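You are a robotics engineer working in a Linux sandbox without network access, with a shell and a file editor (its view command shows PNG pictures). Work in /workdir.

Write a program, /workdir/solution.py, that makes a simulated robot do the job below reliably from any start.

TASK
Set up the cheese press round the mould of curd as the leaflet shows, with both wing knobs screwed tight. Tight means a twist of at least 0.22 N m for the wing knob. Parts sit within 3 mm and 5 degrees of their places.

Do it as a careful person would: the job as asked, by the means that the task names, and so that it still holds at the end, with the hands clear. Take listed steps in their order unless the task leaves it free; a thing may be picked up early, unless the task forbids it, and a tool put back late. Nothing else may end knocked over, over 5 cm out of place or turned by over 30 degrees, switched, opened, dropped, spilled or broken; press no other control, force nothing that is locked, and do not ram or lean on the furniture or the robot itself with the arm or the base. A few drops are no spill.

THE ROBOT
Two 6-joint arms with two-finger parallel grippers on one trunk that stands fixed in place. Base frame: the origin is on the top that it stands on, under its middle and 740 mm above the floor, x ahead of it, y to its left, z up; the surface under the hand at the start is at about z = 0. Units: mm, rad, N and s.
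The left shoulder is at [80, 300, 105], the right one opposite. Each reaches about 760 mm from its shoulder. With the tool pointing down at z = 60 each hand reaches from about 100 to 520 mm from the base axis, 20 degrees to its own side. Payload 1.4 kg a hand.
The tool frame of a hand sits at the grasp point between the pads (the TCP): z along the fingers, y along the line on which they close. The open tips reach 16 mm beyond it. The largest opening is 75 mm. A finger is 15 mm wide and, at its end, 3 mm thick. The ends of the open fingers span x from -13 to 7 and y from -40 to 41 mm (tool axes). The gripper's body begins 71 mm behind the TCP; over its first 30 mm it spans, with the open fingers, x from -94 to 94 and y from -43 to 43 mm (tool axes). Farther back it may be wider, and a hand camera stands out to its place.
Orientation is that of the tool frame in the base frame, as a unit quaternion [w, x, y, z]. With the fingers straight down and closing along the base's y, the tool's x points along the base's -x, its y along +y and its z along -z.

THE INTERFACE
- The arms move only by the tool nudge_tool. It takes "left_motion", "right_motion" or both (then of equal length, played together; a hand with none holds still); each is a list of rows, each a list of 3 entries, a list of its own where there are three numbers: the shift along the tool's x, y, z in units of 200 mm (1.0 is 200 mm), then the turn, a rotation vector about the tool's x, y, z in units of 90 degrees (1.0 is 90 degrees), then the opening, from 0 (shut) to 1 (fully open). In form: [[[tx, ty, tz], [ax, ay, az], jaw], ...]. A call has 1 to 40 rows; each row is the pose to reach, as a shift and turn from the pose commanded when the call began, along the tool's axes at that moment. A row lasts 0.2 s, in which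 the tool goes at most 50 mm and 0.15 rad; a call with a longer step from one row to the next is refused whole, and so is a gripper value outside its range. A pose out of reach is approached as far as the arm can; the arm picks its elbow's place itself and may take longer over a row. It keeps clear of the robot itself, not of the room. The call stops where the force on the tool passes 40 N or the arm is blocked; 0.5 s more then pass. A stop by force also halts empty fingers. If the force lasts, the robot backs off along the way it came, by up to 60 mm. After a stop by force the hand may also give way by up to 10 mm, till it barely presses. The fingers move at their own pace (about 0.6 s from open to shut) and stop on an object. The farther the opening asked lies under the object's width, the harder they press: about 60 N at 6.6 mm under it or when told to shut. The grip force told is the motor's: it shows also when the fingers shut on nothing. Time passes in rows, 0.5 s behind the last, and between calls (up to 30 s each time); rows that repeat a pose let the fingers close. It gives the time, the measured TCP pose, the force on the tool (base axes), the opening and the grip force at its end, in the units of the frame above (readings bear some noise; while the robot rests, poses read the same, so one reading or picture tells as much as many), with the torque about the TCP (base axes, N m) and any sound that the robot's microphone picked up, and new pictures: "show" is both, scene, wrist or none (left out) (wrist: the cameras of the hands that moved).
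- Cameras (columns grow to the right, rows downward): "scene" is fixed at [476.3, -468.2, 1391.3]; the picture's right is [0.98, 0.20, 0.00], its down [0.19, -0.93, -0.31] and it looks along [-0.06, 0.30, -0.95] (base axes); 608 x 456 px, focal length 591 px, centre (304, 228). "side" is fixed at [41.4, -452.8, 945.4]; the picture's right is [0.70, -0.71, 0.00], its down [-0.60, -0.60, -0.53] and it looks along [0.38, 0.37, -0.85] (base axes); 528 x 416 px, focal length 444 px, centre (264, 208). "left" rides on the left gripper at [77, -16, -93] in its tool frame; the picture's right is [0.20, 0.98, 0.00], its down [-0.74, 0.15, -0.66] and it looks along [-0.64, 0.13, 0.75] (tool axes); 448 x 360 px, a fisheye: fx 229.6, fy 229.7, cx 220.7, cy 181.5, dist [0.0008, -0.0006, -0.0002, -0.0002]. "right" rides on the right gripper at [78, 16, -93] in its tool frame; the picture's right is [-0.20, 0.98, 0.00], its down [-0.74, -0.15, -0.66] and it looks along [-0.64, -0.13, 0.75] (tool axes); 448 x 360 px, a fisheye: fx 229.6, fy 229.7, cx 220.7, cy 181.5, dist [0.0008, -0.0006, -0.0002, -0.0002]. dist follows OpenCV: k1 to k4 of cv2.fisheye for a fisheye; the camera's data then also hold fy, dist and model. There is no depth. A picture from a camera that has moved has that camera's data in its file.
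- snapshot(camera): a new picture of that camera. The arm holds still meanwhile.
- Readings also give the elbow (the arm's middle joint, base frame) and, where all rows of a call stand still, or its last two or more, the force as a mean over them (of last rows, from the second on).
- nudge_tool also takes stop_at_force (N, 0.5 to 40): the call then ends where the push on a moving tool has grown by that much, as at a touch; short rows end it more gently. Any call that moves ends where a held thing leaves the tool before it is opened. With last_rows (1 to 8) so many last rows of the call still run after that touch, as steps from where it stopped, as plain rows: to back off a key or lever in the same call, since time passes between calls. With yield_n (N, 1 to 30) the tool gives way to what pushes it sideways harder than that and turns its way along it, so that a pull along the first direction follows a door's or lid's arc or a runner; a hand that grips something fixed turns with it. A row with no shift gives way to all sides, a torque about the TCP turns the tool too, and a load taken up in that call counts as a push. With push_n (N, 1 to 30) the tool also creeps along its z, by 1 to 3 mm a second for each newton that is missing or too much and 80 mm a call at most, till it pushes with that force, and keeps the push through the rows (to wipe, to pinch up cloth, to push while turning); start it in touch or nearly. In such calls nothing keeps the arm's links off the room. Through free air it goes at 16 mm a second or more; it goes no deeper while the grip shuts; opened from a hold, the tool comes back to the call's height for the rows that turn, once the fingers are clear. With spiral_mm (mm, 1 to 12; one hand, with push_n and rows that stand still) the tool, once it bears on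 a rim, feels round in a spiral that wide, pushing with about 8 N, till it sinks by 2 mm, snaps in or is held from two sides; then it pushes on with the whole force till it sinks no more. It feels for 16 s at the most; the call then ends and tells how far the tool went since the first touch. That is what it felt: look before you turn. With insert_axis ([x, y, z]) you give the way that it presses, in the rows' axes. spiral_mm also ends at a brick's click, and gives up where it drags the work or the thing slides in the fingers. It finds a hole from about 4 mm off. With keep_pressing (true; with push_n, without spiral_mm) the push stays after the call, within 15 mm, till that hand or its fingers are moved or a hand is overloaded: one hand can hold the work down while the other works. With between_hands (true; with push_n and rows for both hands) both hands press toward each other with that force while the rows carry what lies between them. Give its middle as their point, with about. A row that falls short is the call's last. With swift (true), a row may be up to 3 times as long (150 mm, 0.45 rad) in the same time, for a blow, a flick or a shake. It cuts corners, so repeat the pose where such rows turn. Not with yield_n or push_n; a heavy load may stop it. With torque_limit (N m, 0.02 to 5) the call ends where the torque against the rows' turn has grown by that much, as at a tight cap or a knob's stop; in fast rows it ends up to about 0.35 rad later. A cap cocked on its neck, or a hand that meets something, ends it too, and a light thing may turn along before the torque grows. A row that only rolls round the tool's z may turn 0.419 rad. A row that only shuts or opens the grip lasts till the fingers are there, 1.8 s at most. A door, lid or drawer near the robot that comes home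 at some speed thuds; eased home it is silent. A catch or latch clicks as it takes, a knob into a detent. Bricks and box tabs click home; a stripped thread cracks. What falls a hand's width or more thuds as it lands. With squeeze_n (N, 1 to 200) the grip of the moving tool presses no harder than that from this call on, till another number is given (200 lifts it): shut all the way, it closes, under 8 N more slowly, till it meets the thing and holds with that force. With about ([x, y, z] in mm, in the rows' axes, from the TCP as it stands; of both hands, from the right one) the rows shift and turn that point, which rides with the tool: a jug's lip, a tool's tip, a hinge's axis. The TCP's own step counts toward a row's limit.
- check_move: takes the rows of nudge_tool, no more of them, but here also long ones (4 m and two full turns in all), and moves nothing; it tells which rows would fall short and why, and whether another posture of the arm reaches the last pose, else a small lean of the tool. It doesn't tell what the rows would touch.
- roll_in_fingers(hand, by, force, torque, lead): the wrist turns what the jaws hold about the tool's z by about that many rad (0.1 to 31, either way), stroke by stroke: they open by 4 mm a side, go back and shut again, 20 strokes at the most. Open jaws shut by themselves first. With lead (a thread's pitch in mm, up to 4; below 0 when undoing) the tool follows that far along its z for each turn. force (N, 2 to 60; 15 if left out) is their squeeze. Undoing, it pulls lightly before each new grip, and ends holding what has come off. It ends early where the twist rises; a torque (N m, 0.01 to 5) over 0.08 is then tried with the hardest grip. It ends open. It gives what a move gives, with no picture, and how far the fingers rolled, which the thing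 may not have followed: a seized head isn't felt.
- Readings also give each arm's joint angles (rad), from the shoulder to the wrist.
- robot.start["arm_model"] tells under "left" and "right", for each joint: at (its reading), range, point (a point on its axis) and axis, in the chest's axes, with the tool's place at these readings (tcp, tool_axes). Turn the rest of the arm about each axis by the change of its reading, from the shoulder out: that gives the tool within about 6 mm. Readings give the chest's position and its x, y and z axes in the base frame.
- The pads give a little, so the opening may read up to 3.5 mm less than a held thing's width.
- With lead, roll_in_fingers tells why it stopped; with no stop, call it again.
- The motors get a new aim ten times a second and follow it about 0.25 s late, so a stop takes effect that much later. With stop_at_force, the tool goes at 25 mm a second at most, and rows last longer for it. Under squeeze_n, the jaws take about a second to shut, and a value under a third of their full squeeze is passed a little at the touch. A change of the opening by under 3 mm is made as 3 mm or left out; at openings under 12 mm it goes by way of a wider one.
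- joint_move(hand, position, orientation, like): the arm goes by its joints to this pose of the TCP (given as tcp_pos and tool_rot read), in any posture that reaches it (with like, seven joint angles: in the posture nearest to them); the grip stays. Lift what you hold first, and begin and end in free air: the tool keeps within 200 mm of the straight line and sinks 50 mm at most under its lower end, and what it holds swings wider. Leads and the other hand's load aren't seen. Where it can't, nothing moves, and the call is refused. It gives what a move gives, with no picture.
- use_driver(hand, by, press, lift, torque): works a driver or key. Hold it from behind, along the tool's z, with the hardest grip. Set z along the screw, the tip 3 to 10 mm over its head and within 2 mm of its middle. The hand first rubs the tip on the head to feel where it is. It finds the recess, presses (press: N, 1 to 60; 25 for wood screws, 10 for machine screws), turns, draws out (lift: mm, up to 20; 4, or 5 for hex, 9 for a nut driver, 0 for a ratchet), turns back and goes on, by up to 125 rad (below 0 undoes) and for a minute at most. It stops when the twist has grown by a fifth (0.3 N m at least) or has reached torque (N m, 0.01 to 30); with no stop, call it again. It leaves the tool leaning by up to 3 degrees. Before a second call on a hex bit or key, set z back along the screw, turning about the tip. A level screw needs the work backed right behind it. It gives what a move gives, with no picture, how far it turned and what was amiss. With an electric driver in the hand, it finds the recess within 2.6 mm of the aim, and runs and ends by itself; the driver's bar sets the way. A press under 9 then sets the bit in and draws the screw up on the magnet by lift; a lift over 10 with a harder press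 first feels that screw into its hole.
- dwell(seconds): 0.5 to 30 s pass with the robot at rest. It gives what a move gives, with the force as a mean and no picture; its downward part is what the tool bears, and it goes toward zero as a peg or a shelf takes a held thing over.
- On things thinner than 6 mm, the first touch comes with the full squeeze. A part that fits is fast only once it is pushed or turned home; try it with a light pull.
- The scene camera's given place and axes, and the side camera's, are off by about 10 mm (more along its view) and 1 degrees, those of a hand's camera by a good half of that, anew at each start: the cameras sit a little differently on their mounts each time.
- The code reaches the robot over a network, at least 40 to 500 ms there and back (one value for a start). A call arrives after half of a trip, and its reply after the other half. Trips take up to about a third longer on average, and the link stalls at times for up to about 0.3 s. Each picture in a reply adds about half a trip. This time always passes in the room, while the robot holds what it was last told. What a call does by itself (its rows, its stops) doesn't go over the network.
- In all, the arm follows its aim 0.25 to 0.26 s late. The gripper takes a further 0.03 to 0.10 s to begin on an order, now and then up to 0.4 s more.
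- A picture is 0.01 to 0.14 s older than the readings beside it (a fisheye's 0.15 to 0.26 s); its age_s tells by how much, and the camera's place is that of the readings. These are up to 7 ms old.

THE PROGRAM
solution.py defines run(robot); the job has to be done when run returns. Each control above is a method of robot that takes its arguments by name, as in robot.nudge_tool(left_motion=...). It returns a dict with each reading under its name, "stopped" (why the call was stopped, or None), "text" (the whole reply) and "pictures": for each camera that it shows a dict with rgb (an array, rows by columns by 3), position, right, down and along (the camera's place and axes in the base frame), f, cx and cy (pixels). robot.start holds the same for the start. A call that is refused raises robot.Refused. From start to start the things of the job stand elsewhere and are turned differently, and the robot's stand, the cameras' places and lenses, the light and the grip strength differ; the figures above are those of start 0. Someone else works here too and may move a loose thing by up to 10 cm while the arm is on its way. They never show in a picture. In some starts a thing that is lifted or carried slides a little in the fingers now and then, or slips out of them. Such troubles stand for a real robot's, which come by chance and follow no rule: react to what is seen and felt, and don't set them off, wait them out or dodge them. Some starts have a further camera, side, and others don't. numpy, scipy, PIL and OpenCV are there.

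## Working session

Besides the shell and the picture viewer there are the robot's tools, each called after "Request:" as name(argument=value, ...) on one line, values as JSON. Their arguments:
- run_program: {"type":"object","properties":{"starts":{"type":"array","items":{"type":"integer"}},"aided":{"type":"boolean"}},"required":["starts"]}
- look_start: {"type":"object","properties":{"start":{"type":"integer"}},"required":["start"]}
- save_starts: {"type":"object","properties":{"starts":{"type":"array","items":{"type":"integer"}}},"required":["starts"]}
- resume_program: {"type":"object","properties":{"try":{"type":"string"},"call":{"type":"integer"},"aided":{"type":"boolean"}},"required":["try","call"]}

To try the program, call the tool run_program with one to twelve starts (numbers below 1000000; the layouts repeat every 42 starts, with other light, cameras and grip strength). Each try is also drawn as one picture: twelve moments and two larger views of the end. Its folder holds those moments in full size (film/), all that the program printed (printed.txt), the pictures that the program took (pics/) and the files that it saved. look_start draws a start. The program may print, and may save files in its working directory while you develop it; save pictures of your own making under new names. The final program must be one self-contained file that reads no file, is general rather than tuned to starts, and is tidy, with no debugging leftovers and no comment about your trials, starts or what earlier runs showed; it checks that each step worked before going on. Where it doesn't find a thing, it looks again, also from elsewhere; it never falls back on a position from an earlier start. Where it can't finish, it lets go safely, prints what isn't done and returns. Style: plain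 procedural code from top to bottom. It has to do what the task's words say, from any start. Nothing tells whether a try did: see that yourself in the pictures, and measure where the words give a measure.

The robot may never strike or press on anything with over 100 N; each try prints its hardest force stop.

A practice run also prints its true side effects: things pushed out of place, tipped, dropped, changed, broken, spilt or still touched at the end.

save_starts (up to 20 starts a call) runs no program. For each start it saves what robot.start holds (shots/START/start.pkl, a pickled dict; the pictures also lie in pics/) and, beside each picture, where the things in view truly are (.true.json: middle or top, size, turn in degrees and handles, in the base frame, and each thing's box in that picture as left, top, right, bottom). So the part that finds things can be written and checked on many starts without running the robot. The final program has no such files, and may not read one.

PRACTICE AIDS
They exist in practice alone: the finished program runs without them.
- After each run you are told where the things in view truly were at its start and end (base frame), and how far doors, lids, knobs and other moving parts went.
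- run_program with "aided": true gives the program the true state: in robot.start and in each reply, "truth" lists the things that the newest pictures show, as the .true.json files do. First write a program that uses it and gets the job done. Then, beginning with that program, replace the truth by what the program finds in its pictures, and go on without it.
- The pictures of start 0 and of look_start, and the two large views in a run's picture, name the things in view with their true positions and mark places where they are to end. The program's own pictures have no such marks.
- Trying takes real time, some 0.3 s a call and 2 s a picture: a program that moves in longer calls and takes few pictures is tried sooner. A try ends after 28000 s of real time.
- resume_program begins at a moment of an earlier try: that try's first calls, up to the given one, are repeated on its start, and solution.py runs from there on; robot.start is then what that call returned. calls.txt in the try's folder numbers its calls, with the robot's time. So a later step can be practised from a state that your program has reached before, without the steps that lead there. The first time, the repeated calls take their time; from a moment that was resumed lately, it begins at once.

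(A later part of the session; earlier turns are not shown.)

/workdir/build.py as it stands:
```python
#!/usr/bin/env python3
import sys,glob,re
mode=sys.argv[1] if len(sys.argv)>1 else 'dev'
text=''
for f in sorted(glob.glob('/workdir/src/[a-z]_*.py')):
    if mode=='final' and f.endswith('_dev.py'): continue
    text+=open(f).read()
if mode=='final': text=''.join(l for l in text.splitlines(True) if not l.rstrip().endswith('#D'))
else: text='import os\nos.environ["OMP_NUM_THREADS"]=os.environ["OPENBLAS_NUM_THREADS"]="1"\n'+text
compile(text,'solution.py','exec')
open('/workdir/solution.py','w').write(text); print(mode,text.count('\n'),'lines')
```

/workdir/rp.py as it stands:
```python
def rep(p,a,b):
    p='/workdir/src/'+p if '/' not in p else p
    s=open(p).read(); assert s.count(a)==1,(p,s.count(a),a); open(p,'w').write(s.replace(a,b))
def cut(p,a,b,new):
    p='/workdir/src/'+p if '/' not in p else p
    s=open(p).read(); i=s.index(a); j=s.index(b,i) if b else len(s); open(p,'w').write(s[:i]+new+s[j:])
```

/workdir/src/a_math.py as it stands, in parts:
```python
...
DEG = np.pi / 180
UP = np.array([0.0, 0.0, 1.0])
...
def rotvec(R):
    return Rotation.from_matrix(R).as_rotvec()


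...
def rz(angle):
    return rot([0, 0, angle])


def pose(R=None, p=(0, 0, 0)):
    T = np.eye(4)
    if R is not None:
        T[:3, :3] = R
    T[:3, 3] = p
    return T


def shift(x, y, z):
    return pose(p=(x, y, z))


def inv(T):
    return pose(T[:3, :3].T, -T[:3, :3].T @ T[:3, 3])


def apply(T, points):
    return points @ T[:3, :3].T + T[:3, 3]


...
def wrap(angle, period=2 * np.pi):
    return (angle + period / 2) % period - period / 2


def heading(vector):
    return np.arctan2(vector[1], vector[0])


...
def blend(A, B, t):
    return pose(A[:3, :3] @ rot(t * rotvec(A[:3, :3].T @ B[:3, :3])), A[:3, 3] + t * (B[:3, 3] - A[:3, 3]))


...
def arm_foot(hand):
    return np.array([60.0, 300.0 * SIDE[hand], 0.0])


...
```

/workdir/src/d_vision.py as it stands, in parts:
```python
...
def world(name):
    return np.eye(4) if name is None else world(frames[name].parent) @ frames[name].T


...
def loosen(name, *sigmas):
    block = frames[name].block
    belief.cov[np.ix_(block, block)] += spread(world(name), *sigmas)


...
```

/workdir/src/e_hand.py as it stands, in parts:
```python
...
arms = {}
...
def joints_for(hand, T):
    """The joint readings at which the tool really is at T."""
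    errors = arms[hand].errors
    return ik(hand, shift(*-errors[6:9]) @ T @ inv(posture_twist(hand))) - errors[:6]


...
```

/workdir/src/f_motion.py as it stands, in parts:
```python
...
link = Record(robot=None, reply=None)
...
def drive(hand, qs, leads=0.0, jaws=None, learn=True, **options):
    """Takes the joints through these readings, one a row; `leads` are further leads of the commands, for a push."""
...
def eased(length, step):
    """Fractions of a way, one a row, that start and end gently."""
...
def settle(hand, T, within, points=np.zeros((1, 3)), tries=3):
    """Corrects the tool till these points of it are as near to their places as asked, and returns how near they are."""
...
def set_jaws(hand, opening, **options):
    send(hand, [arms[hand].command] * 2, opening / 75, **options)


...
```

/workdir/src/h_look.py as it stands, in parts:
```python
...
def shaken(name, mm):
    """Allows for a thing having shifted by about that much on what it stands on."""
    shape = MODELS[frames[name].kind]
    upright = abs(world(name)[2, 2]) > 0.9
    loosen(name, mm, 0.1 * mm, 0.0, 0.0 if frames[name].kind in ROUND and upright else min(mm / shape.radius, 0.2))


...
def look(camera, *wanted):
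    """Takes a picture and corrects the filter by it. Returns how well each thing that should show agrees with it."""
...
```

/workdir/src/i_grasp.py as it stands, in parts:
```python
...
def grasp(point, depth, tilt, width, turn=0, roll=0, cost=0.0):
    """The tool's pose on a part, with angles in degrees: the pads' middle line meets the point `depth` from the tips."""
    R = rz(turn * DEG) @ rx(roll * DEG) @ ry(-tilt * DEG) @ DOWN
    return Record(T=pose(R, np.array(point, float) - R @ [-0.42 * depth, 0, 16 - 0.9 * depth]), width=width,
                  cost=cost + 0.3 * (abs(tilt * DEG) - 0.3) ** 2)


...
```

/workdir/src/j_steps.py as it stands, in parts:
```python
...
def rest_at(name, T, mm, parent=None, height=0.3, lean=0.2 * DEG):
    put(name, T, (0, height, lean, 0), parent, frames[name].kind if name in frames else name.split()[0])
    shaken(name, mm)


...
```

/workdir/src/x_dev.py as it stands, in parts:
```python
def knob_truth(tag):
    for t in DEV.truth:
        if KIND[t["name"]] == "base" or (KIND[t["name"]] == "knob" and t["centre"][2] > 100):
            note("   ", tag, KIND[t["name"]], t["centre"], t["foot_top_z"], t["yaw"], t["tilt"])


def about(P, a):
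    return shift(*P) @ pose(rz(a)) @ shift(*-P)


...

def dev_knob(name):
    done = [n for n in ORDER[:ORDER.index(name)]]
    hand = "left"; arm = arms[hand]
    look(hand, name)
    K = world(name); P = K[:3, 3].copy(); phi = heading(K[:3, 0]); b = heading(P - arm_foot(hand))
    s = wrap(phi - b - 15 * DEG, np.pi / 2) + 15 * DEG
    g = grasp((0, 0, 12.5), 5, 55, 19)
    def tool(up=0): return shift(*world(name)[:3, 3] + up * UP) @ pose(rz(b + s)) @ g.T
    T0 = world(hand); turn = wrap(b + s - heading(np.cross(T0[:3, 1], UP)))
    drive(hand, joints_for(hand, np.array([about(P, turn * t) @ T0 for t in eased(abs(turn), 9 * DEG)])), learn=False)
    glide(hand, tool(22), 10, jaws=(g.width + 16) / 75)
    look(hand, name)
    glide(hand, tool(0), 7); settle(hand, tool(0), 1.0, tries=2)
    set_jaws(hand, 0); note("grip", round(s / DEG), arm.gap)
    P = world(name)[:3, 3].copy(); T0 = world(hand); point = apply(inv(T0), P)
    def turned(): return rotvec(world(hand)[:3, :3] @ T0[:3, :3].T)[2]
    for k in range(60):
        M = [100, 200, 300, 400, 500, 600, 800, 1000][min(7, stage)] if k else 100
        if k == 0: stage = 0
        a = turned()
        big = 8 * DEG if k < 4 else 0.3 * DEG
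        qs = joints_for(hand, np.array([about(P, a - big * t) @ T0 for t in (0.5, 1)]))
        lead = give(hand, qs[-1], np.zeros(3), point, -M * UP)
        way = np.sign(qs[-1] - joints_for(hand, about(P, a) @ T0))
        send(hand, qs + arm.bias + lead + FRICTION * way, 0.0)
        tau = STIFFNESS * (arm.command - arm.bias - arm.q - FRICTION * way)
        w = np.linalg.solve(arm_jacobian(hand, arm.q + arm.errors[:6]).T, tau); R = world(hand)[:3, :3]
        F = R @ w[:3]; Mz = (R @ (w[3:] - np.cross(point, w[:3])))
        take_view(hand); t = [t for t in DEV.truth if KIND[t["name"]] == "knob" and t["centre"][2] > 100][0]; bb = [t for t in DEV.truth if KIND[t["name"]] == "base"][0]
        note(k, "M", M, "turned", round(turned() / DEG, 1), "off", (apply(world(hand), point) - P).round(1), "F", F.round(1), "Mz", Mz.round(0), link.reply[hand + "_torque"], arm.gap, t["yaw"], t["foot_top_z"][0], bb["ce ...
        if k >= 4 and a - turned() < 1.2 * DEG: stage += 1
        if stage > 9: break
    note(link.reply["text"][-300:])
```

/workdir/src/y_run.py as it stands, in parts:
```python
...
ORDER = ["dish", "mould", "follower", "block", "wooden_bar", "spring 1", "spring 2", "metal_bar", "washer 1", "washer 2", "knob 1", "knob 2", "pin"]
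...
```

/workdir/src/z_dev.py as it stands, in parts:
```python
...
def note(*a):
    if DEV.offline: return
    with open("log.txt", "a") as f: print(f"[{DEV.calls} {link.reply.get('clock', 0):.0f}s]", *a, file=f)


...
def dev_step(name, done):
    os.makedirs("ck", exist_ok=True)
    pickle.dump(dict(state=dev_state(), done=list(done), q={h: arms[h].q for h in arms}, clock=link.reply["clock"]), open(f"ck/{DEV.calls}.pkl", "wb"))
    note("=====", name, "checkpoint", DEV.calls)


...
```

```bash
cd /workdir && cat runs/023_start4/log.txt | cut -c1-220 | grep -v " s base\|look\|====="
```

```text
[602 927s] grip 42 17.8
[604 928s] 0 M 100 turned -7.5 off [0.2 0.7 0.5] F [-0.9  1.4 -1.4] Mz [-134. -539. -511.] [0.02, -0.13, 0.04] 17.8 21.0 213.0 [546.0, 171.0] 174.0 
[606 929s] 1 M 100 turned -14.9 off [0.3 0.5 0.5] F [-4.1  3.2 -4.9] Mz [ -353. -1913.  -917.] [-0.11, -0.1, 0.07] 17.8 14.0 213.0 [546.0, 171.0] 174.0 
[608 931s] 2 M 100 turned -22.4 off [0.2 0.2 0.6] F [-3.3  2.5 -4. ] Mz [ -365. -1537.  -654.] [-0.04, -0.11, 0.08] 17.8 7.0 213.0 [546.0, 171.0] 174.0 
[610 932s] 3 M 100 turned -29.5 off [ 0.3 -0.2  0.6] F [-1.8  3.2 -2.7] Mz [-543. -949. -732.] [-0.21, -0.08, 0.03] 17.8 0.0 213.0 [546.0, 171.0] 174.0 
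[612 934s] 4 M 100 turned -30.0 off [ 0.2 -0.5  0.6] F [-1.1  0.2 -1.1] Mz [ -58. -431.  -89.] [-0.12, 0.1, -0.01] 17.8 0.0 213.0 [546.0, 171.0] 174.0 
[614 935s] 5 M 200 turned -30.3 off [ 0.2 -1.2  0.4] F [-2.2  2.  -2.5] Mz [-367. -941. -499.] [-0.18, 0.02, 0.08] 17.8 0.0 213.0 [546.0, 171.0] 174.0 
[616 936s] 6 M 300 turned -31.0 off [ 0.1 -1.6  0.4] F [-1.7  1.  -1.8] Mz [-198. -709. -378.] [-0.22, -0.05, 0.11] 17.8 -1.0 213.0 [546.0, 171.0] 174.0 
[618 938s] 7 M 400 turned -32.3 off [-0.4 -1.9  0.8] F [-3.4  0.3 -3.7] Mz [ -187. -1411.  -231.] [-0.25, -0.03, 0.07] 17.8 -2.0 213.0 [546.0, 171.0] 174.0 
[620 939s] 8 M 400 turned -33.8 off [-0.5 -2.2  0.8] F [-0.2 -0.7 -0.4] Mz [  80.  -97. -117.] [-0.24, 0.08, 0.07] 17.8 -3.0 213.0 [546.0, 171.0] 174.0 
[622 940s] 9 M 400 turned -35.0 off [-0.4 -2.   0.8] F [-2.3  0.8 -2.8] Mz [-268. -997. -324.] [-0.25, -0.01, 0.08] 17.8 -4.0 213.0 [546.0, 171.0] 174.0 
[624 942s] 10 M 400 turned -36.4 off [-0.5 -2.1  0.8] F [ 0.1 -0.4 -0.2] Mz [  32.    9. -185.] [-0.21, 0.07, 0.1] 17.8 -5.0 213.0 [546.0, 171.0] 174.0 
[626 943s] 11 M 400 turned -37.5 off [-0.5 -2.2  0.8] F [-0.7  0.3 -1.1] Mz [-125. -348. -296.] [-0.25, 0.02, 0.11] 17.8 -7.0 213.0 [546.0, 171.0] 174.0 
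[628 945s] 12 M 500 turned -39.1 off [-0.7 -2.6  0.9] F [ 0.  -0.7 -0.2] Mz [  93.  -13. -192.] [-0.25, 0.09, 0.06] 17.8 -8.0 213.0 [546.0, 171.0] 174.0 
[630 946s] 13 M 500 turned -40.9 off [-0.6 -2.5  1. ] F [-0.1 -1.3 -0.1] Mz [168.  -5. -74.] [-0.24, 0.11, 0.1] 17.8 -10.0 213.0 [546.0, 171.0] 174.0 
[632 947s] 14 M 500 turned -42.6 off [-0.4 -2.3  0.6] F [ 0.2 -1.3  0.5] Mz [213. 157. -96.] [-0.21, 0.15, 0.13] 17.8 -12.0 213.0 [546.0, 171.0] 174.0 
[634 949s] 15 M 500 turned -44.2 off [-0.4 -2.6  0.3] F [-0.7 -0.6 -0.3] Mz [  61. -164. -174.] [-0.3, 0.03, 0.08] 17.8 -13.0 213.0 [546.0, 171.0] 174.0 
[636 950s] 16 M 500 turned -45.8 off [-0.4 -2.7  0.3] F [-0.6 -0.3 -0.3] Mz [   4. -150. -229.] [-0.25, 0.08, 0.07] 17.8 -14.0 213.0 [546.0, 171.0] 174.0 
[638 952s] 17 M 500 turned -47.4 off [-0.4 -2.7  0.4] F [ 0.6 -0.8  1. ] Mz [ 199.  334. -224.] [-0.31, 0.11, 0.06] 17.8 -16.0 213.0 [546.0, 171.0] 174.0 
[640 953s] 18 M 500 turned -49.0 off [-0.3 -2.2  0.3] F [ 2.3 -1.4  2.7] Mz [ 455.  987. -249.] [-0.18, 0.09, 0.09] 17.8 -18.0 213.0 [546.0, 171.0] 174.0 
[642 954s] 19 M 500 turned -50.6 off [-0.2 -2.   0.2] F [ 2.6 -1.7  3.2] Mz [ 530. 1152. -242.] [-0.14, 0.07, 0.11] 17.8 -19.0 213.0 [546.0, 171.0] 174.0 
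[644 956s] 20 M 500 turned -52.2 off [-0.3 -2.3  0.2] F [ 3.9 -1.4  4.3] Mz [ 644. 1590. -416.] [-0.18, 0.14, 0.11] 17.8 -21.0 213.0 [546.0, 171.0] 174.0 
[646 957s] 21 M 500 turned -53.9 off [-0.4 -2.4  0.3] F [ 0.1 -1.1  0.6] Mz [ 212.  156. -137.] [-0.2, 0.06, 0.1] 17.8 -22.0 213.0 [546.0, 171.0] 174.0 
[648 958s] 22 M 500 turned -55.5 off [-0.7 -2.4  0.4] F [ 2.  -0.9  2.1] Mz [ 356.  785. -343.] [-0.16, 0.09, 0.07] 17.8 -24.0 213.0 [546.0, 171.0] 174.0 
[650 960s] 23 M 500 turned -57.0 off [-0.7 -2.4  0.4] F [ 1.8 -1.   2. ] Mz [ 385.  735. -342.] [-0.2, 0.01, 0.06] 17.8 -25.0 213.0 [546.0, 171.0] 174.0 
[652 961s] 24 M 500 turned -58.7 off [-0.7 -2.4  0.3] F [ 0.1 -0.9  0.4] Mz [ 153.   94. -163.] [-0.18, 0.04, 0.1] 17.8 -27.0 213.0 [546.0, 171.0] 174.0 
[654 962s] 25 M 500 turned -60.1 off [-0.6 -2.2  0.2] F [ 2.8 -0.6  2.9] Mz [ 459. 1055. -530.] [-0.17, 0.14, 0.12] 17.8 -28.0 213.0 [546.0, 171.0] 174.0 
[656 964s] 26 M 500 turned -61.3 off [-0.7 -2.2  0.2] F [1.5 0.2 1.4] Mz [ 127.  525. -535.] [-0.14, 0.13, 0.09] 17.8 -30.0 213.0 [546.0, 171.0] 174.0 
[658 965s] 27 M 600 turned -62.9 off [-0.9 -2.7  0.1] F [ 0.5 -0.5  0.8] Mz [ 163.  245. -369.] [-0.23, 0.2, 0.14] 17.8 -31.0 213.0 [546.0, 171.0] 174.0 
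[660 967s] 28 M 600 turned -64.9 off [-0.9 -2.9  0.1] F [ 0.4 -1.1  0.9] Mz [ 278.  247. -239.] [-0.2, 0.14, 0.12] 17.5 -33.0 213.0 [546.0, 171.0] 174.0 
[662 968s] 29 M 600 turned -66.5 off [-1.  -2.9  0.1] F [-0.5 -0.2 -0.2] Mz [ -33. -139. -283.] [-0.27, 0.08, 0.08] 17.5 -34.0 213.0 [546.0, 171.0] 174.0 
[664 969s] 30 M 600 turned -67.9 off [-1.1 -2.7  0.1] F [ 4.9 -0.2  4.7] Mz [  748.  1708. -1008.] [-0.24, 0.21, 0.15] 17.5 -36.0 213.0 [546.0, 171.0] 174.0 
[666 971s] 31 M 600 turned -69.3 off [-1.  -2.7  0. ] F [3.4 0.3 3.2] Mz [ 414. 1166. -883.] [-0.17, 0.22, 0.1] 17.5 -37.0 213.0 [546.0, 171.0] 174.0 
[668 972s] 32 M 600 turned -71.1 off [-0.9 -2.7  0.2] F [ 0.6 -0.5  0.9] Mz [ 164.  260. -353.] [-0.27, 0.01, 0.08] 17.5 -38.0 213.0 [546.0, 171.0] 174.0 
[670 974s] 33 M 600 turned -72.5 off [-0.9 -2.7  0.1] F [3.1 0.5 2.9] Mz [ 366. 1066. -905.] [-0.19, 0.23, 0.11] 17.5 -40.0 213.0 [546.0, 171.0] 174.0 
[672 975s] 34 M 600 turned -74.1 off [-1.  -2.5  0.1] F [ 2.9 -0.3  2.9] Mz [ 501. 1002. -751.] [-0.19, 0.25, 0.13] 17.5 -41.0 213.0 [546.0, 171.0] 174.0 
[674 976s] 35 M 600 turned -75.6 off [-1.  -2.5  0.2] F [ 2.7 -0.2  2.7] Mz [ 487.  949. -782.] [-0.22, 0.21, 0.1] 17.5 -43.0 213.0 [546.0, 171.0] 174.0 
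[676 978s] 36 M 600 turned -77.1 off [-1.  -2.7  0.2] F [ 0.6 -0.   0.7] Mz [  64.  195. -456.] [-0.21, 0.19, 0.1] 17.5 -44.0 213.0 [546.0, 171.0] 174.0 
[678 979s] 37 M 600 turned -78.6 off [-1.  -2.5  0.2] F [4.9 0.1 4.6] Mz [  799.  1619. -1185.] [-0.1, 0.26, 0.1] 17.5 -45.0 213.0 [546.0, 171.0] 174.0 
[680 980s] 38 M 600 turned -80.2 off [-1.1 -2.7  0.1] F [ 1.  -0.1  1. ] Mz [ 128.  312. -462.] [-0.26, 0.1, 0.1] 17.5 -47.0 213.0 [546.0, 171.0] 174.0 
[682 982s] 39 M 600 turned -81.6 off [-1.3 -2.  -0.2] F [4.5 0.3 4. ] Mz [  629.  1417. -1154.] [-0.06, 0.24, 0.1] 17.5 -48.0 213.0 [546.0, 171.0] 174.0 
[684 983s] 40 M 600 turned -82.8 off [-1.4 -2.4 -0.2] F [9.3 1.7 8.2] Mz [ 1301.  2941. -2246.] [-0.11, 0.25, 0.09] 17.5 -49.0 213.0 [546.0, 171.0] 174.0 
[686 985s] 41 M 800 turned -84.7 off [-1.4 -2.9 -0.2] F [ 0.8 -0.7  1.1] Mz [ 201.  255. -518.] [-0.17, 0.28, 0.07] 17.5 -51.0 213.0 [546.0, 171.0] 174.0 
[688 986s] 42 M 800 turned -86.3 off [-1.5 -2.8 -0.3] F [6.  0.9 5.4] Mz [  855.  1874. -1732.] [-0.19, 0.32, 0.15] 17.5 -52.0 213.0 [546.0, 171.0] 174.0 
[690 988s] 43 M 800 turned -87.9 off [-1.5 -2.9 -0.2] F [6.6 0.9 5.9] Mz [  952.  2016. -1841.] [-0.19, 0.34, 0.14] 17.5 -54.0 213.0 [546.0, 171.0] 174.0 
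[692 989s] 44 M 800 turned -89.9 off [-1.7 -2.7 -0.3] F [ 3.5 -0.7  3.4] Mz [ 664. 1047. -992.] [-0.18, 0.3, 0.12] 17.5 -56.0 213.0 [546.0, 171.0] 174.0 
[694 990s] 45 M 800 turned -91.5 off [-1.8 -2.7 -0.3] F [6.1 1.  5.3] Mz [  833.  1783. -1803.] [-0.14, 0.3, 0.1] 17.5 -57.0 213.0 [546.0, 171.0] 174.0 
[696 992s] 46 M 800 turned -93.1 off [-1.9 -2.7 -0.4] F [4.  0.3 3.5] Mz [  556.  1117. -1258.] [-0.11, 0.31, 0.12] 17.5 -59.0 213.0 [546.0, 171.0] 174.0 
[698 993s] 47 M 800 turned -94.9 off [-1.9 -2.7 -0.3] F [ 0.9 -0.6  0.8] Mz [ 101.  167. -439.] [-0.15, 0.29, 0.12] 17.5 -60.0 213.0 [546.0, 171.0] 174.0 
[700 994s] 48 M 800 turned -96.2 off [-1.7 -2.6 -0.4] F [5.3 1.2 4.5] Mz [  592.  1462. -1699.] [-0.13, 0.34, 0.1] 17.5 -62.0 213.0 [546.0, 171.0] 174.0 
[702 996s] 49 M 800 turned -97.5 off [-1.8 -2.6 -0.4] F [8.2 2.4 6.8] Mz [  864.  2273. -2496.] [-0.12, 0.37, 0.1] 17.5 -63.0 213.0 [546.0, 171.0] 174.0 
[704 997s] 50 M 800 turned -99.0 off [-1.7 -2.3 -0.4] F [5.8 1.  4.9] Mz [  684.  1575. -1778.] [-0.14, 0.38, 0.05] 17.5 -64.0 213.0 [546.0, 171.0] 174.0 
[706 998s] 51 M 800 turned -100.1 off [-1.8 -2.2 -0.5] F [7.9 2.6 6.2] Mz [  656.  2110. -2461.] [-0.11, 0.35, 0.08] 17.5 -65.0 213.0 [546.0, 171.0] 174.0 
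[708 1000s] 52 M 1000 turned -101.5 off [-2.1 -2.9 -0.5] F [6.8 2.2 5.4] Mz [  547.  1763. -2297.] [-0.07, 0.38, 0.12] 17.5 -67.0 213.0 [546.0, 171.0] 174.0 
[710 1001s] 53 M 1000 turned -102.8 off [-2.1 -2.8 -0.5] F [12.4  4.2  9.9] Mz [ 1031.  3288. -3777.] [-0.08, 0.41, 0.09] 17.5 -68.0 213.0 [546.0, 171.0] 174.0 
[712 1003s] 54 M 1000 turned -104.1 off [-2.4 -2.7 -0.8] F [15.2  5.3 11.9] Mz [ 1142.  3966. -4457.] [-0.07, 0.42, 0.09] 17.5 -69.0 213.0 [546.0, 171.0] 174.0 
[714 1004s] 55 M 1000 turned -105.6 off [-2.6 -2.9 -0.8] F [13.7  4.5 10.6] Mz [  965.  3474. -3964.] [-0.14, 0.34, 0.05] 17.5 -70.0 213.0 [546.0, 171.0] 174.0 
[716 1006s] 56 M 1000 turned -107.2 off [-2.1 -2.1 -0.8] F [7.2 1.7 5.4] Mz [  454.  1728. -2145.] [0.0, 0.32, 0.08] 17.5 -72.0 213.0 [546.0, 171.0] 174.0 
[718 1007s] 57 M 1000 turned -108.7 off [-2.2 -2.3 -0.9] F [10.5  2.9  7.5] Mz [  550.  2403. -2891.] [-0.05, 0.37, 0.04] 17.5 -73.0 213.0 [546.0, 171.0] 174.0 
[720 1008s] 58 M 1000 turned -109.9 off [-1.8 -1.9 -0.8] F [18.8  4.1 12.3] Mz [  974.  3930. -4363.] [-0.07, 0.35, 0.05] 17.5 -74.0 213.0 [546.0, 171.0] 174.0 
[722 1010s] 59 M 1000 turned -110.9 off [-1.3 -1.3 -0.7] F [19.2  2.5 11.2] Mz [  975.  3522. -3858.] [-0.02, -0.02, -0.11] 17.5 -75.0 213.0 [546.0, 171.0] 174.0 
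[722 1010s] gap: 74.9
right_grip_force: 0.1
right_joint angles: [-1.166, -0.243, 0.0, 1.562, 1.445, 1.569, -0.009]
right_elbow: [43.1, -260.1, 361.1]
left joints allow a turn about the tool's z of: [0.524, -0.175]
chest position: [0.0, -0.0, 105.0]
chest axes: [[1.0, 0.0, 0.0], [0.0, 1.0, 0.0], [0.0, 0.0, 1.0]]
```

```bash
cd /workdir && python3 - <<'E'
from rp import *
cut('x_dev.py','def dev_knob',None,'''def dev_knob(name):
    done = [n for n in ORDER[:ORDER.index(name)]]
    hand = "left"; arm = arms[hand]
    look(hand, name); set_jaws(hand, 68); stops = 0
    for k in range(14):
        K = world(name); P = K[:3, 3].copy(); phi = heading(K[:3, 0]); b = heading(P - arm_foot(hand))
        s = wrap(phi - b - 12 * DEG, np.pi / 2) + 12 * DEG
        tips = abs(np.cos(b + s - phi)) < 0.5
        g = grasp((0, 0, 17), 7, 55, 48) if tips else grasp((0, 0, 12.5), 5, 55, 19)
        def tool(up=0): return shift(*world(name)[:3, 3] + up * UP) @ pose(rz(b + s)) @ g.T
        T0 = world(hand); turn = wrap(b + s - heading(np.cross(T0[:3, 1], UP))); T1 = about(P, -turn) @ tool()
        drive(hand, joints_for(hand, np.array([about(P, turn * t) @ blend(T0, T1, t) for t in eased(max(abs(turn), 0.5), 9 * DEG)])), learn=False)
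        look(hand, name); knob_truth("s"); note("mine", (inv(world("base")) @ world(name))[:3, 3], heading(world(name)[:3, 0]) / DEG)
        dev_step(name, done)
        settle(hand, tool(0), 1.0, tries=2)
        set_jaws(hand, 0); note("grip", k, "tips" if tips else "hub", round(s / DEG), arm.gap)
        K = world(name); P = K[:3, 3].copy(); T0 = world(hand); point = apply(inv(T0), P)
        def turned(): return rotvec(world(hand)[:3, :3] @ T0[:3, :3].T)[2]
        at = 0
        for end in (20, 0, -20, -45):
            angle = end * DEG - s
            if angle > at - 5 * DEG: continue
            a = at + eased(abs(angle - at), 5 * DEG) * (angle - at); at = angle
            try: drive(hand, joints_for(hand, np.array([about(P, x) @ T0 for x in a])), learn=False, torque_limit=0.3)
            except Setback as why: note("STOP", why); stops += 1
            note("  to", end, "lag", round((turned() - angle) / DEG, 1), "off", (apply(world(hand), point) - P).round(1), link.reply[hand + "_contact_force"], link.reply[hand + "_torque"], "dq", ((arm.command - arm.q) / DEG).round(2), link.reply.get("sound") or "", arm.gap)
            if link.reply["stopped"]: break
        rest_at(name, about(P, turned()) @ K, 0.5, "base", 0.5); loosen(name, 0, 0, 0, 5 * DEG); shaken("base", 1.0)
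        set_jaws(hand, 68)
        if stops > 2: break
    look(hand, name); knob_truth("s")
''')
E
./build.py dev; echo /workdir/runs/022_start4 > resume.txt
```

```text
dev 1731 lines
```

Request:
resume_program(try="022_start4", call=595, aided=true)

```text
start 4: the program ran to its end; ended at 1175 s after 137 calls; force stops 0; side effects: none; picture: runs/024_start4/film.png
truly, at the start (base frame, mm): cheese press base middle [549.0, 174.0, 112.0], turned 176.0 degrees; whey dish middle [269.0, 391.0, 11.0], turned -16.0 degrees; curd mould middle [108.0, -139.0, 36.0], turned 45.0 degrees; follower disc middle [377.0, -104.0, 23.0], turned 28.0 degrees; pusher block middle [441.0, 33.0, 13.0], turned 0.0 degrees; wooden pressing bar middle [248.0, 87.0, 24.0], turned -83.0 degrees; gauge pin middle [456.0, 354.0, 53.0], turned -90.0 degrees; press spring middle [395.0, 363.0, 29.0], turned -23.0 degrees; press spring middle [520.0, 436.0, 19.0], turned 107.0 degrees; metal cross bar middle [313.0, 94.0, 19.0], turned -83.0 degrees; nylon washer middle [399.0, 503.0, 23.0], turned -90.0 degrees; nylon washer middle [399.0, 453.0, 23.0], turned -90.0 degrees; wing knob middle [127.0, 30.0, 10.0], turned 57.0 degrees; wing knob middle [403.0, -303.0, 10.0], turned 147.0 degrees; leaflet middle [638.0, -222.0, 133.0], turned -84.0 degrees; peg board middle [427.0, 429.0, 18.0], turned -90.0 degrees
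truly, at the end (base frame, mm): cheese press base middle [545.0, 170.0, 112.0], turned 174.0 degrees; whey dish middle [546.0, 162.0, 40.0], turned -7.0 degrees; curd mould middle [546.0, 170.0, 70.0], turned 97.0 degrees; follower disc middle [547.0, 171.0, 101.0], turned -7.0 degrees; pusher block middle [546.0, 171.0, 129.0], turned 38.0 degrees; wooden pressing bar middle [546.0, 171.0, 152.0], turned -6.0 degrees; gauge pin middle [456.0, 354.0, 53.0], turned -90.0 degrees; press spring middle [451.0, 181.0, 175.0], turned -47.0 degrees; press spring middle [640.0, 160.0, 186.0], turned 84.0 degrees; metal cross bar middle [545.0, 171.0, 204.0], turned -6.0 degrees; nylon washer middle [451.0, 180.0, 206.0], turned -124.0 degrees; nylon washer middle [640.0, 160.0, 217.0], turned -147.0 degrees; wing knob middle [451.0, 181.0, 221.0], turned -134.0 degrees; wing knob middle [403.0, -303.0, 10.0], turned 147.0 degrees; bar rest middle [280.0, 90.0, 7.0], turned -83.0 degrees; peg board middle [428.0, 429.0, 18.0], turned -90.0 degrees
resumed /workdir/runs/022_start4/ck/595.pkl 0.016547183867395877
```

```bash
cd /workdir && cat runs/024_start4/log.txt | cut -c1-220 | grep -v " s base\|look\|=====";  grep " s base" runs/024_start4/log.txt | cut -c15- | uniq -c
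```

```text
[599 922s]     s knob [451.0, 182.0, 225.0] [213.0, 237.0] 29.0 0
[599 922s] mine [ 94.75   0.81 215.17] -154.3197619294263
[602 927s] grip 0 hub 42 17.8
[603 929s]   to 20 lag 0.5 off [1.1 1.4 0.7] [0.9, -1.0, 1.0] [-0.01, -0.14, 0.12] dq [-0.32 -1.26  1.21 -1.05 -0.92 -1.14]  17.8
[604 931s]   to 0 lag 0.7 off [1.  0.7 0.6] [2.4, -0.8, 2.4] [-0.06, 0.08, 0.09] dq [-0.49 -1.16  1.06 -0.85 -1.12 -1.34]  17.8
[605 933s]   to -20 lag 0.9 off [0.7 0.2 0.2] [-1.9, -1.2, -0.3] [0.0, 0.08, 0.02] dq [-0.53  0.76 -0.93  1.13 -1.14 -1.76]  17.8
[606 935s]   to -45 lag 0.8 off [-0.2  0.1 -0.6] [-1.6, -1.0, 0.3] [0.12, 0.12, 0.07] dq [-0.6   0.93 -1.11  1.2  -1.21 -1.9 ]  17.8
[609 941s]     s knob [451.0, 182.0, 225.0] [213.0, 237.0] -56.0 0
[609 941s] mine [ 95.17   0.49 214.93] 118.38798881728083
[612 946s] grip 1 tips 46 47.5
[613 948s]   to 20 lag 1.2 off [1.  1.4 0.6] [1.1, -1.0, 1.3] [-0.16, -0.07, 0.09] dq [-0.38 -1.33  1.46 -1.44 -1.4  -2.  ]  47.5
[614 950s]   to 0 lag 0.9 off [1.  0.5 0.8] [2.0, -1.3, 1.5] [-0.16, 0.03, 0.08] dq [-0.4  -0.99  0.97 -0.81 -1.12 -1.87]  47.5
[615 952s]   to -20 lag 0.8 off [ 0.9  0.4 -0.1] [-2.4, 0.4, 0.3] [-0.16, 0.06, 0.05] dq [-0.42  0.74 -0.79  0.91 -1.07 -1.85]  47.5
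[616 954s]   to -45 lag 1.2 off [ 0.3  0.1 -0.4] [-0.8, -0.4, 0.1] [0.02, 0.27, 0.07] dq [-0.53  1.15 -1.32  1.59 -1.31 -2.67]  47.5
[619 960s]     s knob [451.0, 182.0, 225.0] [213.0, 237.0] -147.0 0
[619 960s] mine [ 94.45   1.   214.91] 33.625878758362774
[621 963s] grip 2 hub 45 17.8
[622 965s]   to 20 lag 0.8 off [-0.6 -0.3  0.4] [-0.1, -1.8, 1.0] [-0.14, -0.16, 0.07] dq [-0.59 -1.18  1.38 -1.7  -1.19 -2.  ]  17.8
[623 967s]   to 0 lag 0.8 off [-1.2 -0.3  0.2] [-0.4, -1.3, 0.8] [-0.23, -0.09, 0.08] dq [-0.6  -0.92  1.06 -1.47 -1.19 -2.06]  17.8
[624 969s]   to -20 lag 0.5 off [-1.7 -0.2 -0.2] [-2.3, 0.3, -0.4] [-0.12, 0.02, 0.07] dq [-0.39  0.8  -0.62  0.09 -0.74 -1.85]  17.8
[625 971s]   to -45 lag 0.9 off [-2.9  0.6 -1.1] [-3.1, -0.6, 0.2] [0.07, 0.16, 0.05] dq [-0.4   1.31 -1.44  0.7  -1.1  -2.25]  17.8
[628 977s]     s knob [451.0, 182.0, 225.0] [213.0, 237.0] 125.0 0
[628 977s] mine [ 94.8    0.48 215.  ] -59.19819116980893
[631 982s] grip 3 tips 51 47.2
[632 984s]   to 20 lag 1.1 off [ 0.9  1.3 -0.6] [1.8, -0.8, -0.3] [-0.09, -0.47, 0.08] dq [-0.46 -1.6   1.01 -0.92 -1.54 -2.03]  47.2
[633 986s]   to 0 lag 1.1 off [ 0.5  0.4 -0.3] [3.2, -1.3, 1.7] [-0.17, 0.35, 0.08] dq [-0.47 -1.46  0.98 -0.96 -1.35 -2.26]  47.2
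[634 988s]   to -20 lag 1.1 off [ 0.2 -0.1 -0.8] [-1.3, -0.6, 0.0] [-0.37, 0.04, 0.07] dq [-0.41  0.64 -1.37  1.44 -1.07 -2.47]  47.2
[635 990s]   to -45 lag 0.8 off [-0.6  0.1 -1.7] [-1.9, 0.5, 0.2] [-0.29, 0.15, 0.07] dq [-0.36  0.46 -1.12  0.96 -0.87 -2.23]  47.2
[638 996s]     s knob [451.0, 181.0, 224.0] [212.0, 236.0] 30.0 0
[638 996s] mine [ 94.6    0.77 214.77] -153.10081383526224
[641 1000s] grip 4 hub 42 17.8
[642 1002s]   to 20 lag 0.6 off [-0.   0.7  0.1] [1.6, -1.0, 1.2] [-0.03, -0.09, 0.08] dq [-0.51 -1.21  1.07 -1.03 -1.19 -1.45]  17.8
[643 1004s]   to 0 lag 0.9 off [-0.5  0.2  0.1] [1.2, -0.9, 2.1] [-0.11, 0.03, 0.07] dq [-0.66 -1.07  1.07 -1.23 -1.47 -1.94]  17.8
[644 1006s]   to -20 lag 1.1 off [-0.8  0.7 -0.5] [-2.2, 0.3, 0.4] [-0.03, 0.08, 0.06] dq [-0.53  1.05 -1.23  1.   -1.38 -2.17]  17.8
[645 1008s]   to -45 lag 0.7 off [-1.7  1.  -1. ] [-2.8, -0.6, -0.8] [0.09, 0.13, 0.07] dq [-0.39  1.02 -1.12  0.63 -1.08 -1.84]  17.8
[648 1015s]     s knob [451.0, 181.0, 224.0] [212.0, 236.0] -55.0 0
[648 1015s] mine [ 94.89   0.34 214.63] 117.04749779243575
[651 1019s] grip 5 tips 47 47.5
[652 1021s]   to 20 lag 1.0 off [-0.1  1.5 -0.8] [0.8, -1.9, -0.1] [0.06, -0.3, 0.06] dq [-0.58 -1.19  0.64 -0.51 -1.45 -1.53]  47.5
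[653 1023s]   to 0 lag 0.9 off [-0.2  1.4 -1. ] [2.2, -1.2, 1.4] [-0.09, 0.17, 0.06] dq [-0.51 -1.33  1.12 -1.31 -1.3  -1.6 ]  47.5
[654 1026s]   to -20 lag 1.1 off [-0.2  1.5 -1.6] [-2.2, 0.3, -0.1] [-0.05, 0.15, 0.05] dq [-0.42  0.83 -1.29  1.12 -1.25 -1.93]  47.5
[655 1028s]   to -45 lag 1.4 off [-0.7  1.8 -2.3] [-1.3, 0.2, 0.3] [0.08, 0.24, 0.07] dq [-0.54  1.19 -1.69  1.5  -1.78 -2.43]  47.5
[658 1034s]     s knob [451.0, 181.0, 224.0] [212.0, 236.0] -145.0 0
[658 1034s] mine [ 94.73   0.7  215.03] 26.588746590738538
[661 1038s] grip 6 hub 43 17.5
[662 1040s]   to 20 lag 1.1 off [-0.4  1.3 -0.6] [2.3, -1.2, 2.0] [-0.08, 0.12, 0.08] dq [-0.52 -1.5   1.11 -1.25 -1.34 -1.73]  17.5
[663 1042s]   to 0 lag 1.0 off [-0.3  1.1 -0.7] [1.7, -0.4, 0.4] [-0.06, -0.01, 0.05] dq [-0.47 -1.32  0.95 -1.18 -1.15 -1.76]  17.5
[664 1044s]   to -20 lag 1.1 off [-1.   1.1 -1.2] [-1.7, 0.1, 0.6] [-0.02, 0.07, 0.11] dq [-0.46  0.73 -1.14  0.72 -1.2  -2.  ]  17.5
[665 1046s]   to -45 lag 1.1 off [-1.4  1.5 -1.7] [-2.1, -1.6, 0.5] [-0.07, 0.15, 0.06] dq [-0.39  0.93 -1.46  1.03 -1.21 -2.19]  17.5
[668 1052s]     s knob [451.0, 181.0, 223.0] [211.0, 235.0] 130.0 0
[668 1052s] mine [ 94.71   0.4  214.79] -63.97736895513879
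[671 1057s] grip 7 tips 46 47.5
[672 1059s]   to 20 lag 0.7 off [-1.3  0.2 -0.6] [0.7, -1.7, 0.7] [-0.04, -0.14, 0.07] dq [-0.68 -1.56  1.08 -1.38 -1.02 -1.68]  47.5
[673 1061s]   to 0 lag 0.6 off [-2.2  0.3 -0.8] [1.8, -0.5, 0.1] [-0.11, 0.05, 0.1] dq [-0.59 -1.22  0.76 -1.43 -0.83 -1.65]  47.5
[674 1063s]   to -20 lag 0.8 off [-2.9  0.8 -1.7] [-2.2, 0.2, -0.5] [-0.17, 0.04, 0.07] dq [-0.47  0.83 -1.48  0.62 -0.85 -1.88]  47.5
[675 1065s]   to -45 lag 1.1 off [-3.3  2.2 -2. ] [-3.4, -0.6, 0.3] [-0.03, -0.02, 0.1] dq [-0.41  0.84 -1.38  0.33 -1.33 -2.05]  47.5
[678 1071s]     s knob [451.0, 181.0, 223.0] [211.0, 235.0] 39.0 0
[678 1071s] mine [ 94.66   0.72 214.79] -156.67697272870458
[680 1074s] grip 8 hub 43 17.5
[681 1076s]   to 20 lag 0.7 off [-0.2  1.8 -0.4] [2.2, -1.4, 1.0] [0.03, -0.09, 0.08] dq [-0.57 -1.45  0.75 -0.71 -1.12 -1.08]  17.5
[682 1078s]   to 0 lag 1.0 off [-0.5  1.9 -0.7] [1.3, -0.6, 0.5] [-0.04, -0.18, 0.06] dq [-0.7  -1.32  0.76 -1.09 -1.47 -1.41]  17.5
[683 1080s]   to -20 lag 0.6 off [-0.6  1.7 -1.6] [-3.3, 0.2, -0.4] [-0.2, -0.32, 0.08] dq [-0.46  0.61 -1.3   0.84 -0.89 -1.25]  17.5
[684 1082s]   to -45 lag 0.8 off [-1.3  2.  -2.1] [-2.9, -1.0, 0.4] [-0.17, -0.03, 0.1] dq [-0.46  0.88 -1.62  1.   -1.14 -1.7 ]  17.5
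[687 1089s]     s knob [451.0, 181.0, 223.0] [211.0, 235.0] -48.0 0
[687 1089s] mine [ 94.77   0.42 214.46] 109.15274187069777
[690 1093s] grip 9 tips 43 47.5
[691 1095s]   to 20 lag 0.3 off [-1.5  0.1 -0.2] [0.6, -2.3, 0.3] [0.0, -0.08, 0.08] dq [-0.63 -1.25  0.97 -1.27 -0.66 -1.36]  47.5
[692 1097s]   to 0 lag 0.5 off [-2.7  0.6 -0.4] [0.3, -1.4, 1.4] [-0.14, -0.05, 0.05] dq [-0.55 -1.08  0.95 -1.81 -0.67 -1.83]  47.2
[693 1099s]   to -20 lag 1.0 off [-3.1  1.2 -1.1] [-2.9, -0.1, 0.2] [-0.14, 0.16, 0.06] dq [-0.57  1.02 -1.41  0.47 -1.1  -2.14]  47.2
[694 1101s]   to -45 lag 1.6 off [-3.4  3.  -1.9] [-1.8, -0.9, -0.5] [0.06, 0.22, 0.1] dq [-0.49  1.2  -1.67  0.61 -1.67 -2.58]  47.2
[697 1107s]     s knob [451.0, 181.0, 222.0] [210.0, 234.0] -134.0 0
[697 1107s] mine [ 94.77   0.42 214.46] 22.37904157026688
[699 1111s] grip 10 hub 39 17.5
[700 1113s]   to 20 lag 0.7 off [-0.4  1.6 -0.6] [1.7, -0.4, -0.2] [-0.06, -0.11, -0.03] dq [-0.67 -1.4   0.76 -0.87 -1.26 -1.24]  17.5
[701 1115s]   to 0 lag 0.8 off [-1.1  1.7 -0.9] [2.0, -0.6, 0.1] [-0.08, -0.08, 0.08] dq [-0.79 -1.31  0.88 -1.39 -1.47 -1.35]  17.5
[702 1117s]   to -20 lag 1.1 off [-1.4  2.1 -1.7] [-1.8, -0.5, 0.6] [0.07, 0.24, 0.08] dq [-0.7   1.   -1.71  1.07 -1.58 -1.77]  17.5
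[703 1119s]   to -45 lag 0.8 off [-1.6  2.7 -2.6] [-2.9, 0.3, -0.4] [-0.31, -0.19, 0.09] dq [-0.46  0.9  -1.64  0.79 -1.25 -1.57]  17.2
[706 1125s]     s knob [451.0, 181.0, 222.0] [210.0, 234.0] 133.0 0
[706 1125s] mine [ 94.12   0.59 214.46] -68.18935858845516
[708 1129s] grip 11 tips 46 47.5
[709 1131s]   to 20 lag 0.7 off [-0.5  1.9 -0.8] [2.1, -1.7, 0.1] [-0.03, -0.1, 0.07] dq [-0.56 -1.56  1.04 -1.23 -0.97 -1.45]  47.5
[710 1133s]   to 0 lag 0.9 off [-1.4  1.8 -0.8] [0.1, 0.1, 0.4] [-0.15, 0.0, 0.09] dq [-0.46 -1.26  0.81 -1.46 -0.81 -1.92]  47.5
[711 1135s]   to -20 lag 1.1 off [-2.1  1.8 -1.9] [-2.6, 1.3, 0.3] [-0.23, -0.07, 0.03] dq [-0.42  0.6  -1.18  0.36 -0.85 -2.25]  47.5
[712 1137s]   to -45 lag 1.8 off [-2.5  2.8 -2.3] [-1.3, -1.7, 0.0] [-0.04, 0.34, 0.08] dq [-0.45  1.01 -1.77  0.93 -1.45 -3.03]  47.5
[715 1143s]     s knob [451.0, 181.0, 222.0] [210.0, 234.0] 43.0 0
[715 1143s] mine [ 94.23   0.63 214.5 ] -159.8113613270498
[717 1146s] grip 12 hub 40 17.5
[718 1148s]   to 20 lag 1.0 off [-0.1  2.  -0.5] [1.4, -1.9, 0.6] [0.05, -0.11, 0.06] dq [-0.62 -1.62  1.2  -1.26 -1.14 -1.42]  17.5
[719 1150s]   to 0 lag 0.9 off [-0.9  2.2 -0.9] [1.1, -0.8, 1.9] [-0.03, -0.08, 0.08] dq [-0.69 -1.08  0.54 -0.95 -1.24 -1.38]  17.5
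[720 1153s]   to -20 lag 1.1 off [-1.1  2.4 -1.6] [-2.9, -0.8, 0.0] [0.07, 0.09, 0.09] dq [-0.72  0.98 -1.57  0.97 -1.52 -1.48]  17.2
[721 1155s]   to -45 lag 1.1 off [-1.6  2.9 -2.7] [-2.7, -1.1, 0.3] [0.17, 0.08, 0.06] dq [-0.53  1.25 -2.04  1.31 -1.44 -1.85]  17.5
[724 1161s]     s knob [451.0, 181.0, 221.0] [209.0, 233.0] -47.0 0
[724 1161s] mine [ 94.05   0.61 214.33] 108.75904712519744
[726 1165s] grip 13 tips 44 47.5
[727 1167s]   to 20 lag 1.3 off [-0.9  2.2 -0.6] [1.1, -1.4, 1.4] [-0.08, -0.01, 0.09] dq [-0.65 -1.49  1.01 -1.24 -1.13 -1.8 ]  47.5
[728 1169s]   to 0 lag 1.6 off [-2.2  2.4 -1. ] [1.4, -0.4, 0.3] [-0.27, 0.14, 0.09] dq [-0.52 -1.16  0.87 -1.75 -1.06 -2.4 ]  47.5
[729 1171s]   to -20 lag 1.7 off [-2.6  3.3 -1.7] [-2.9, 0.7, 0.7] [-0.22, 0.01, 0.06] dq [-0.32  0.89 -1.34  0.32 -1.03 -2.45]  47.5
[730 1173s]   to -45 lag 1.9 off [-2.8  3.8 -2.4] [-1.2, 0.1, 0.1] [-0.11, 0.3, 0.1] dq [-0.4   0.93 -1.37  0.33 -1.57 -2.73]  47.5
[732 1175s]     s knob [451.0, 181.0, 221.0] [209.0, 233.0] -134.0 0
      2  s base [546.0, 171.0, 112.0] [0.0, 224.0] 173.0 0
      3  s base [546.0, 171.0, 112.0] [0.0, 224.0] 174.0 0
      7   s base [546.0, 171.0, 112.0] [0.0, 224.0] 174.0 0
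      1   s base [545.0, 171.0, 112.0] [0.0, 224.0] 174.0 0
      2   s base [545.0, 170.0, 112.0] [0.0, 224.0] 174.0 0
```

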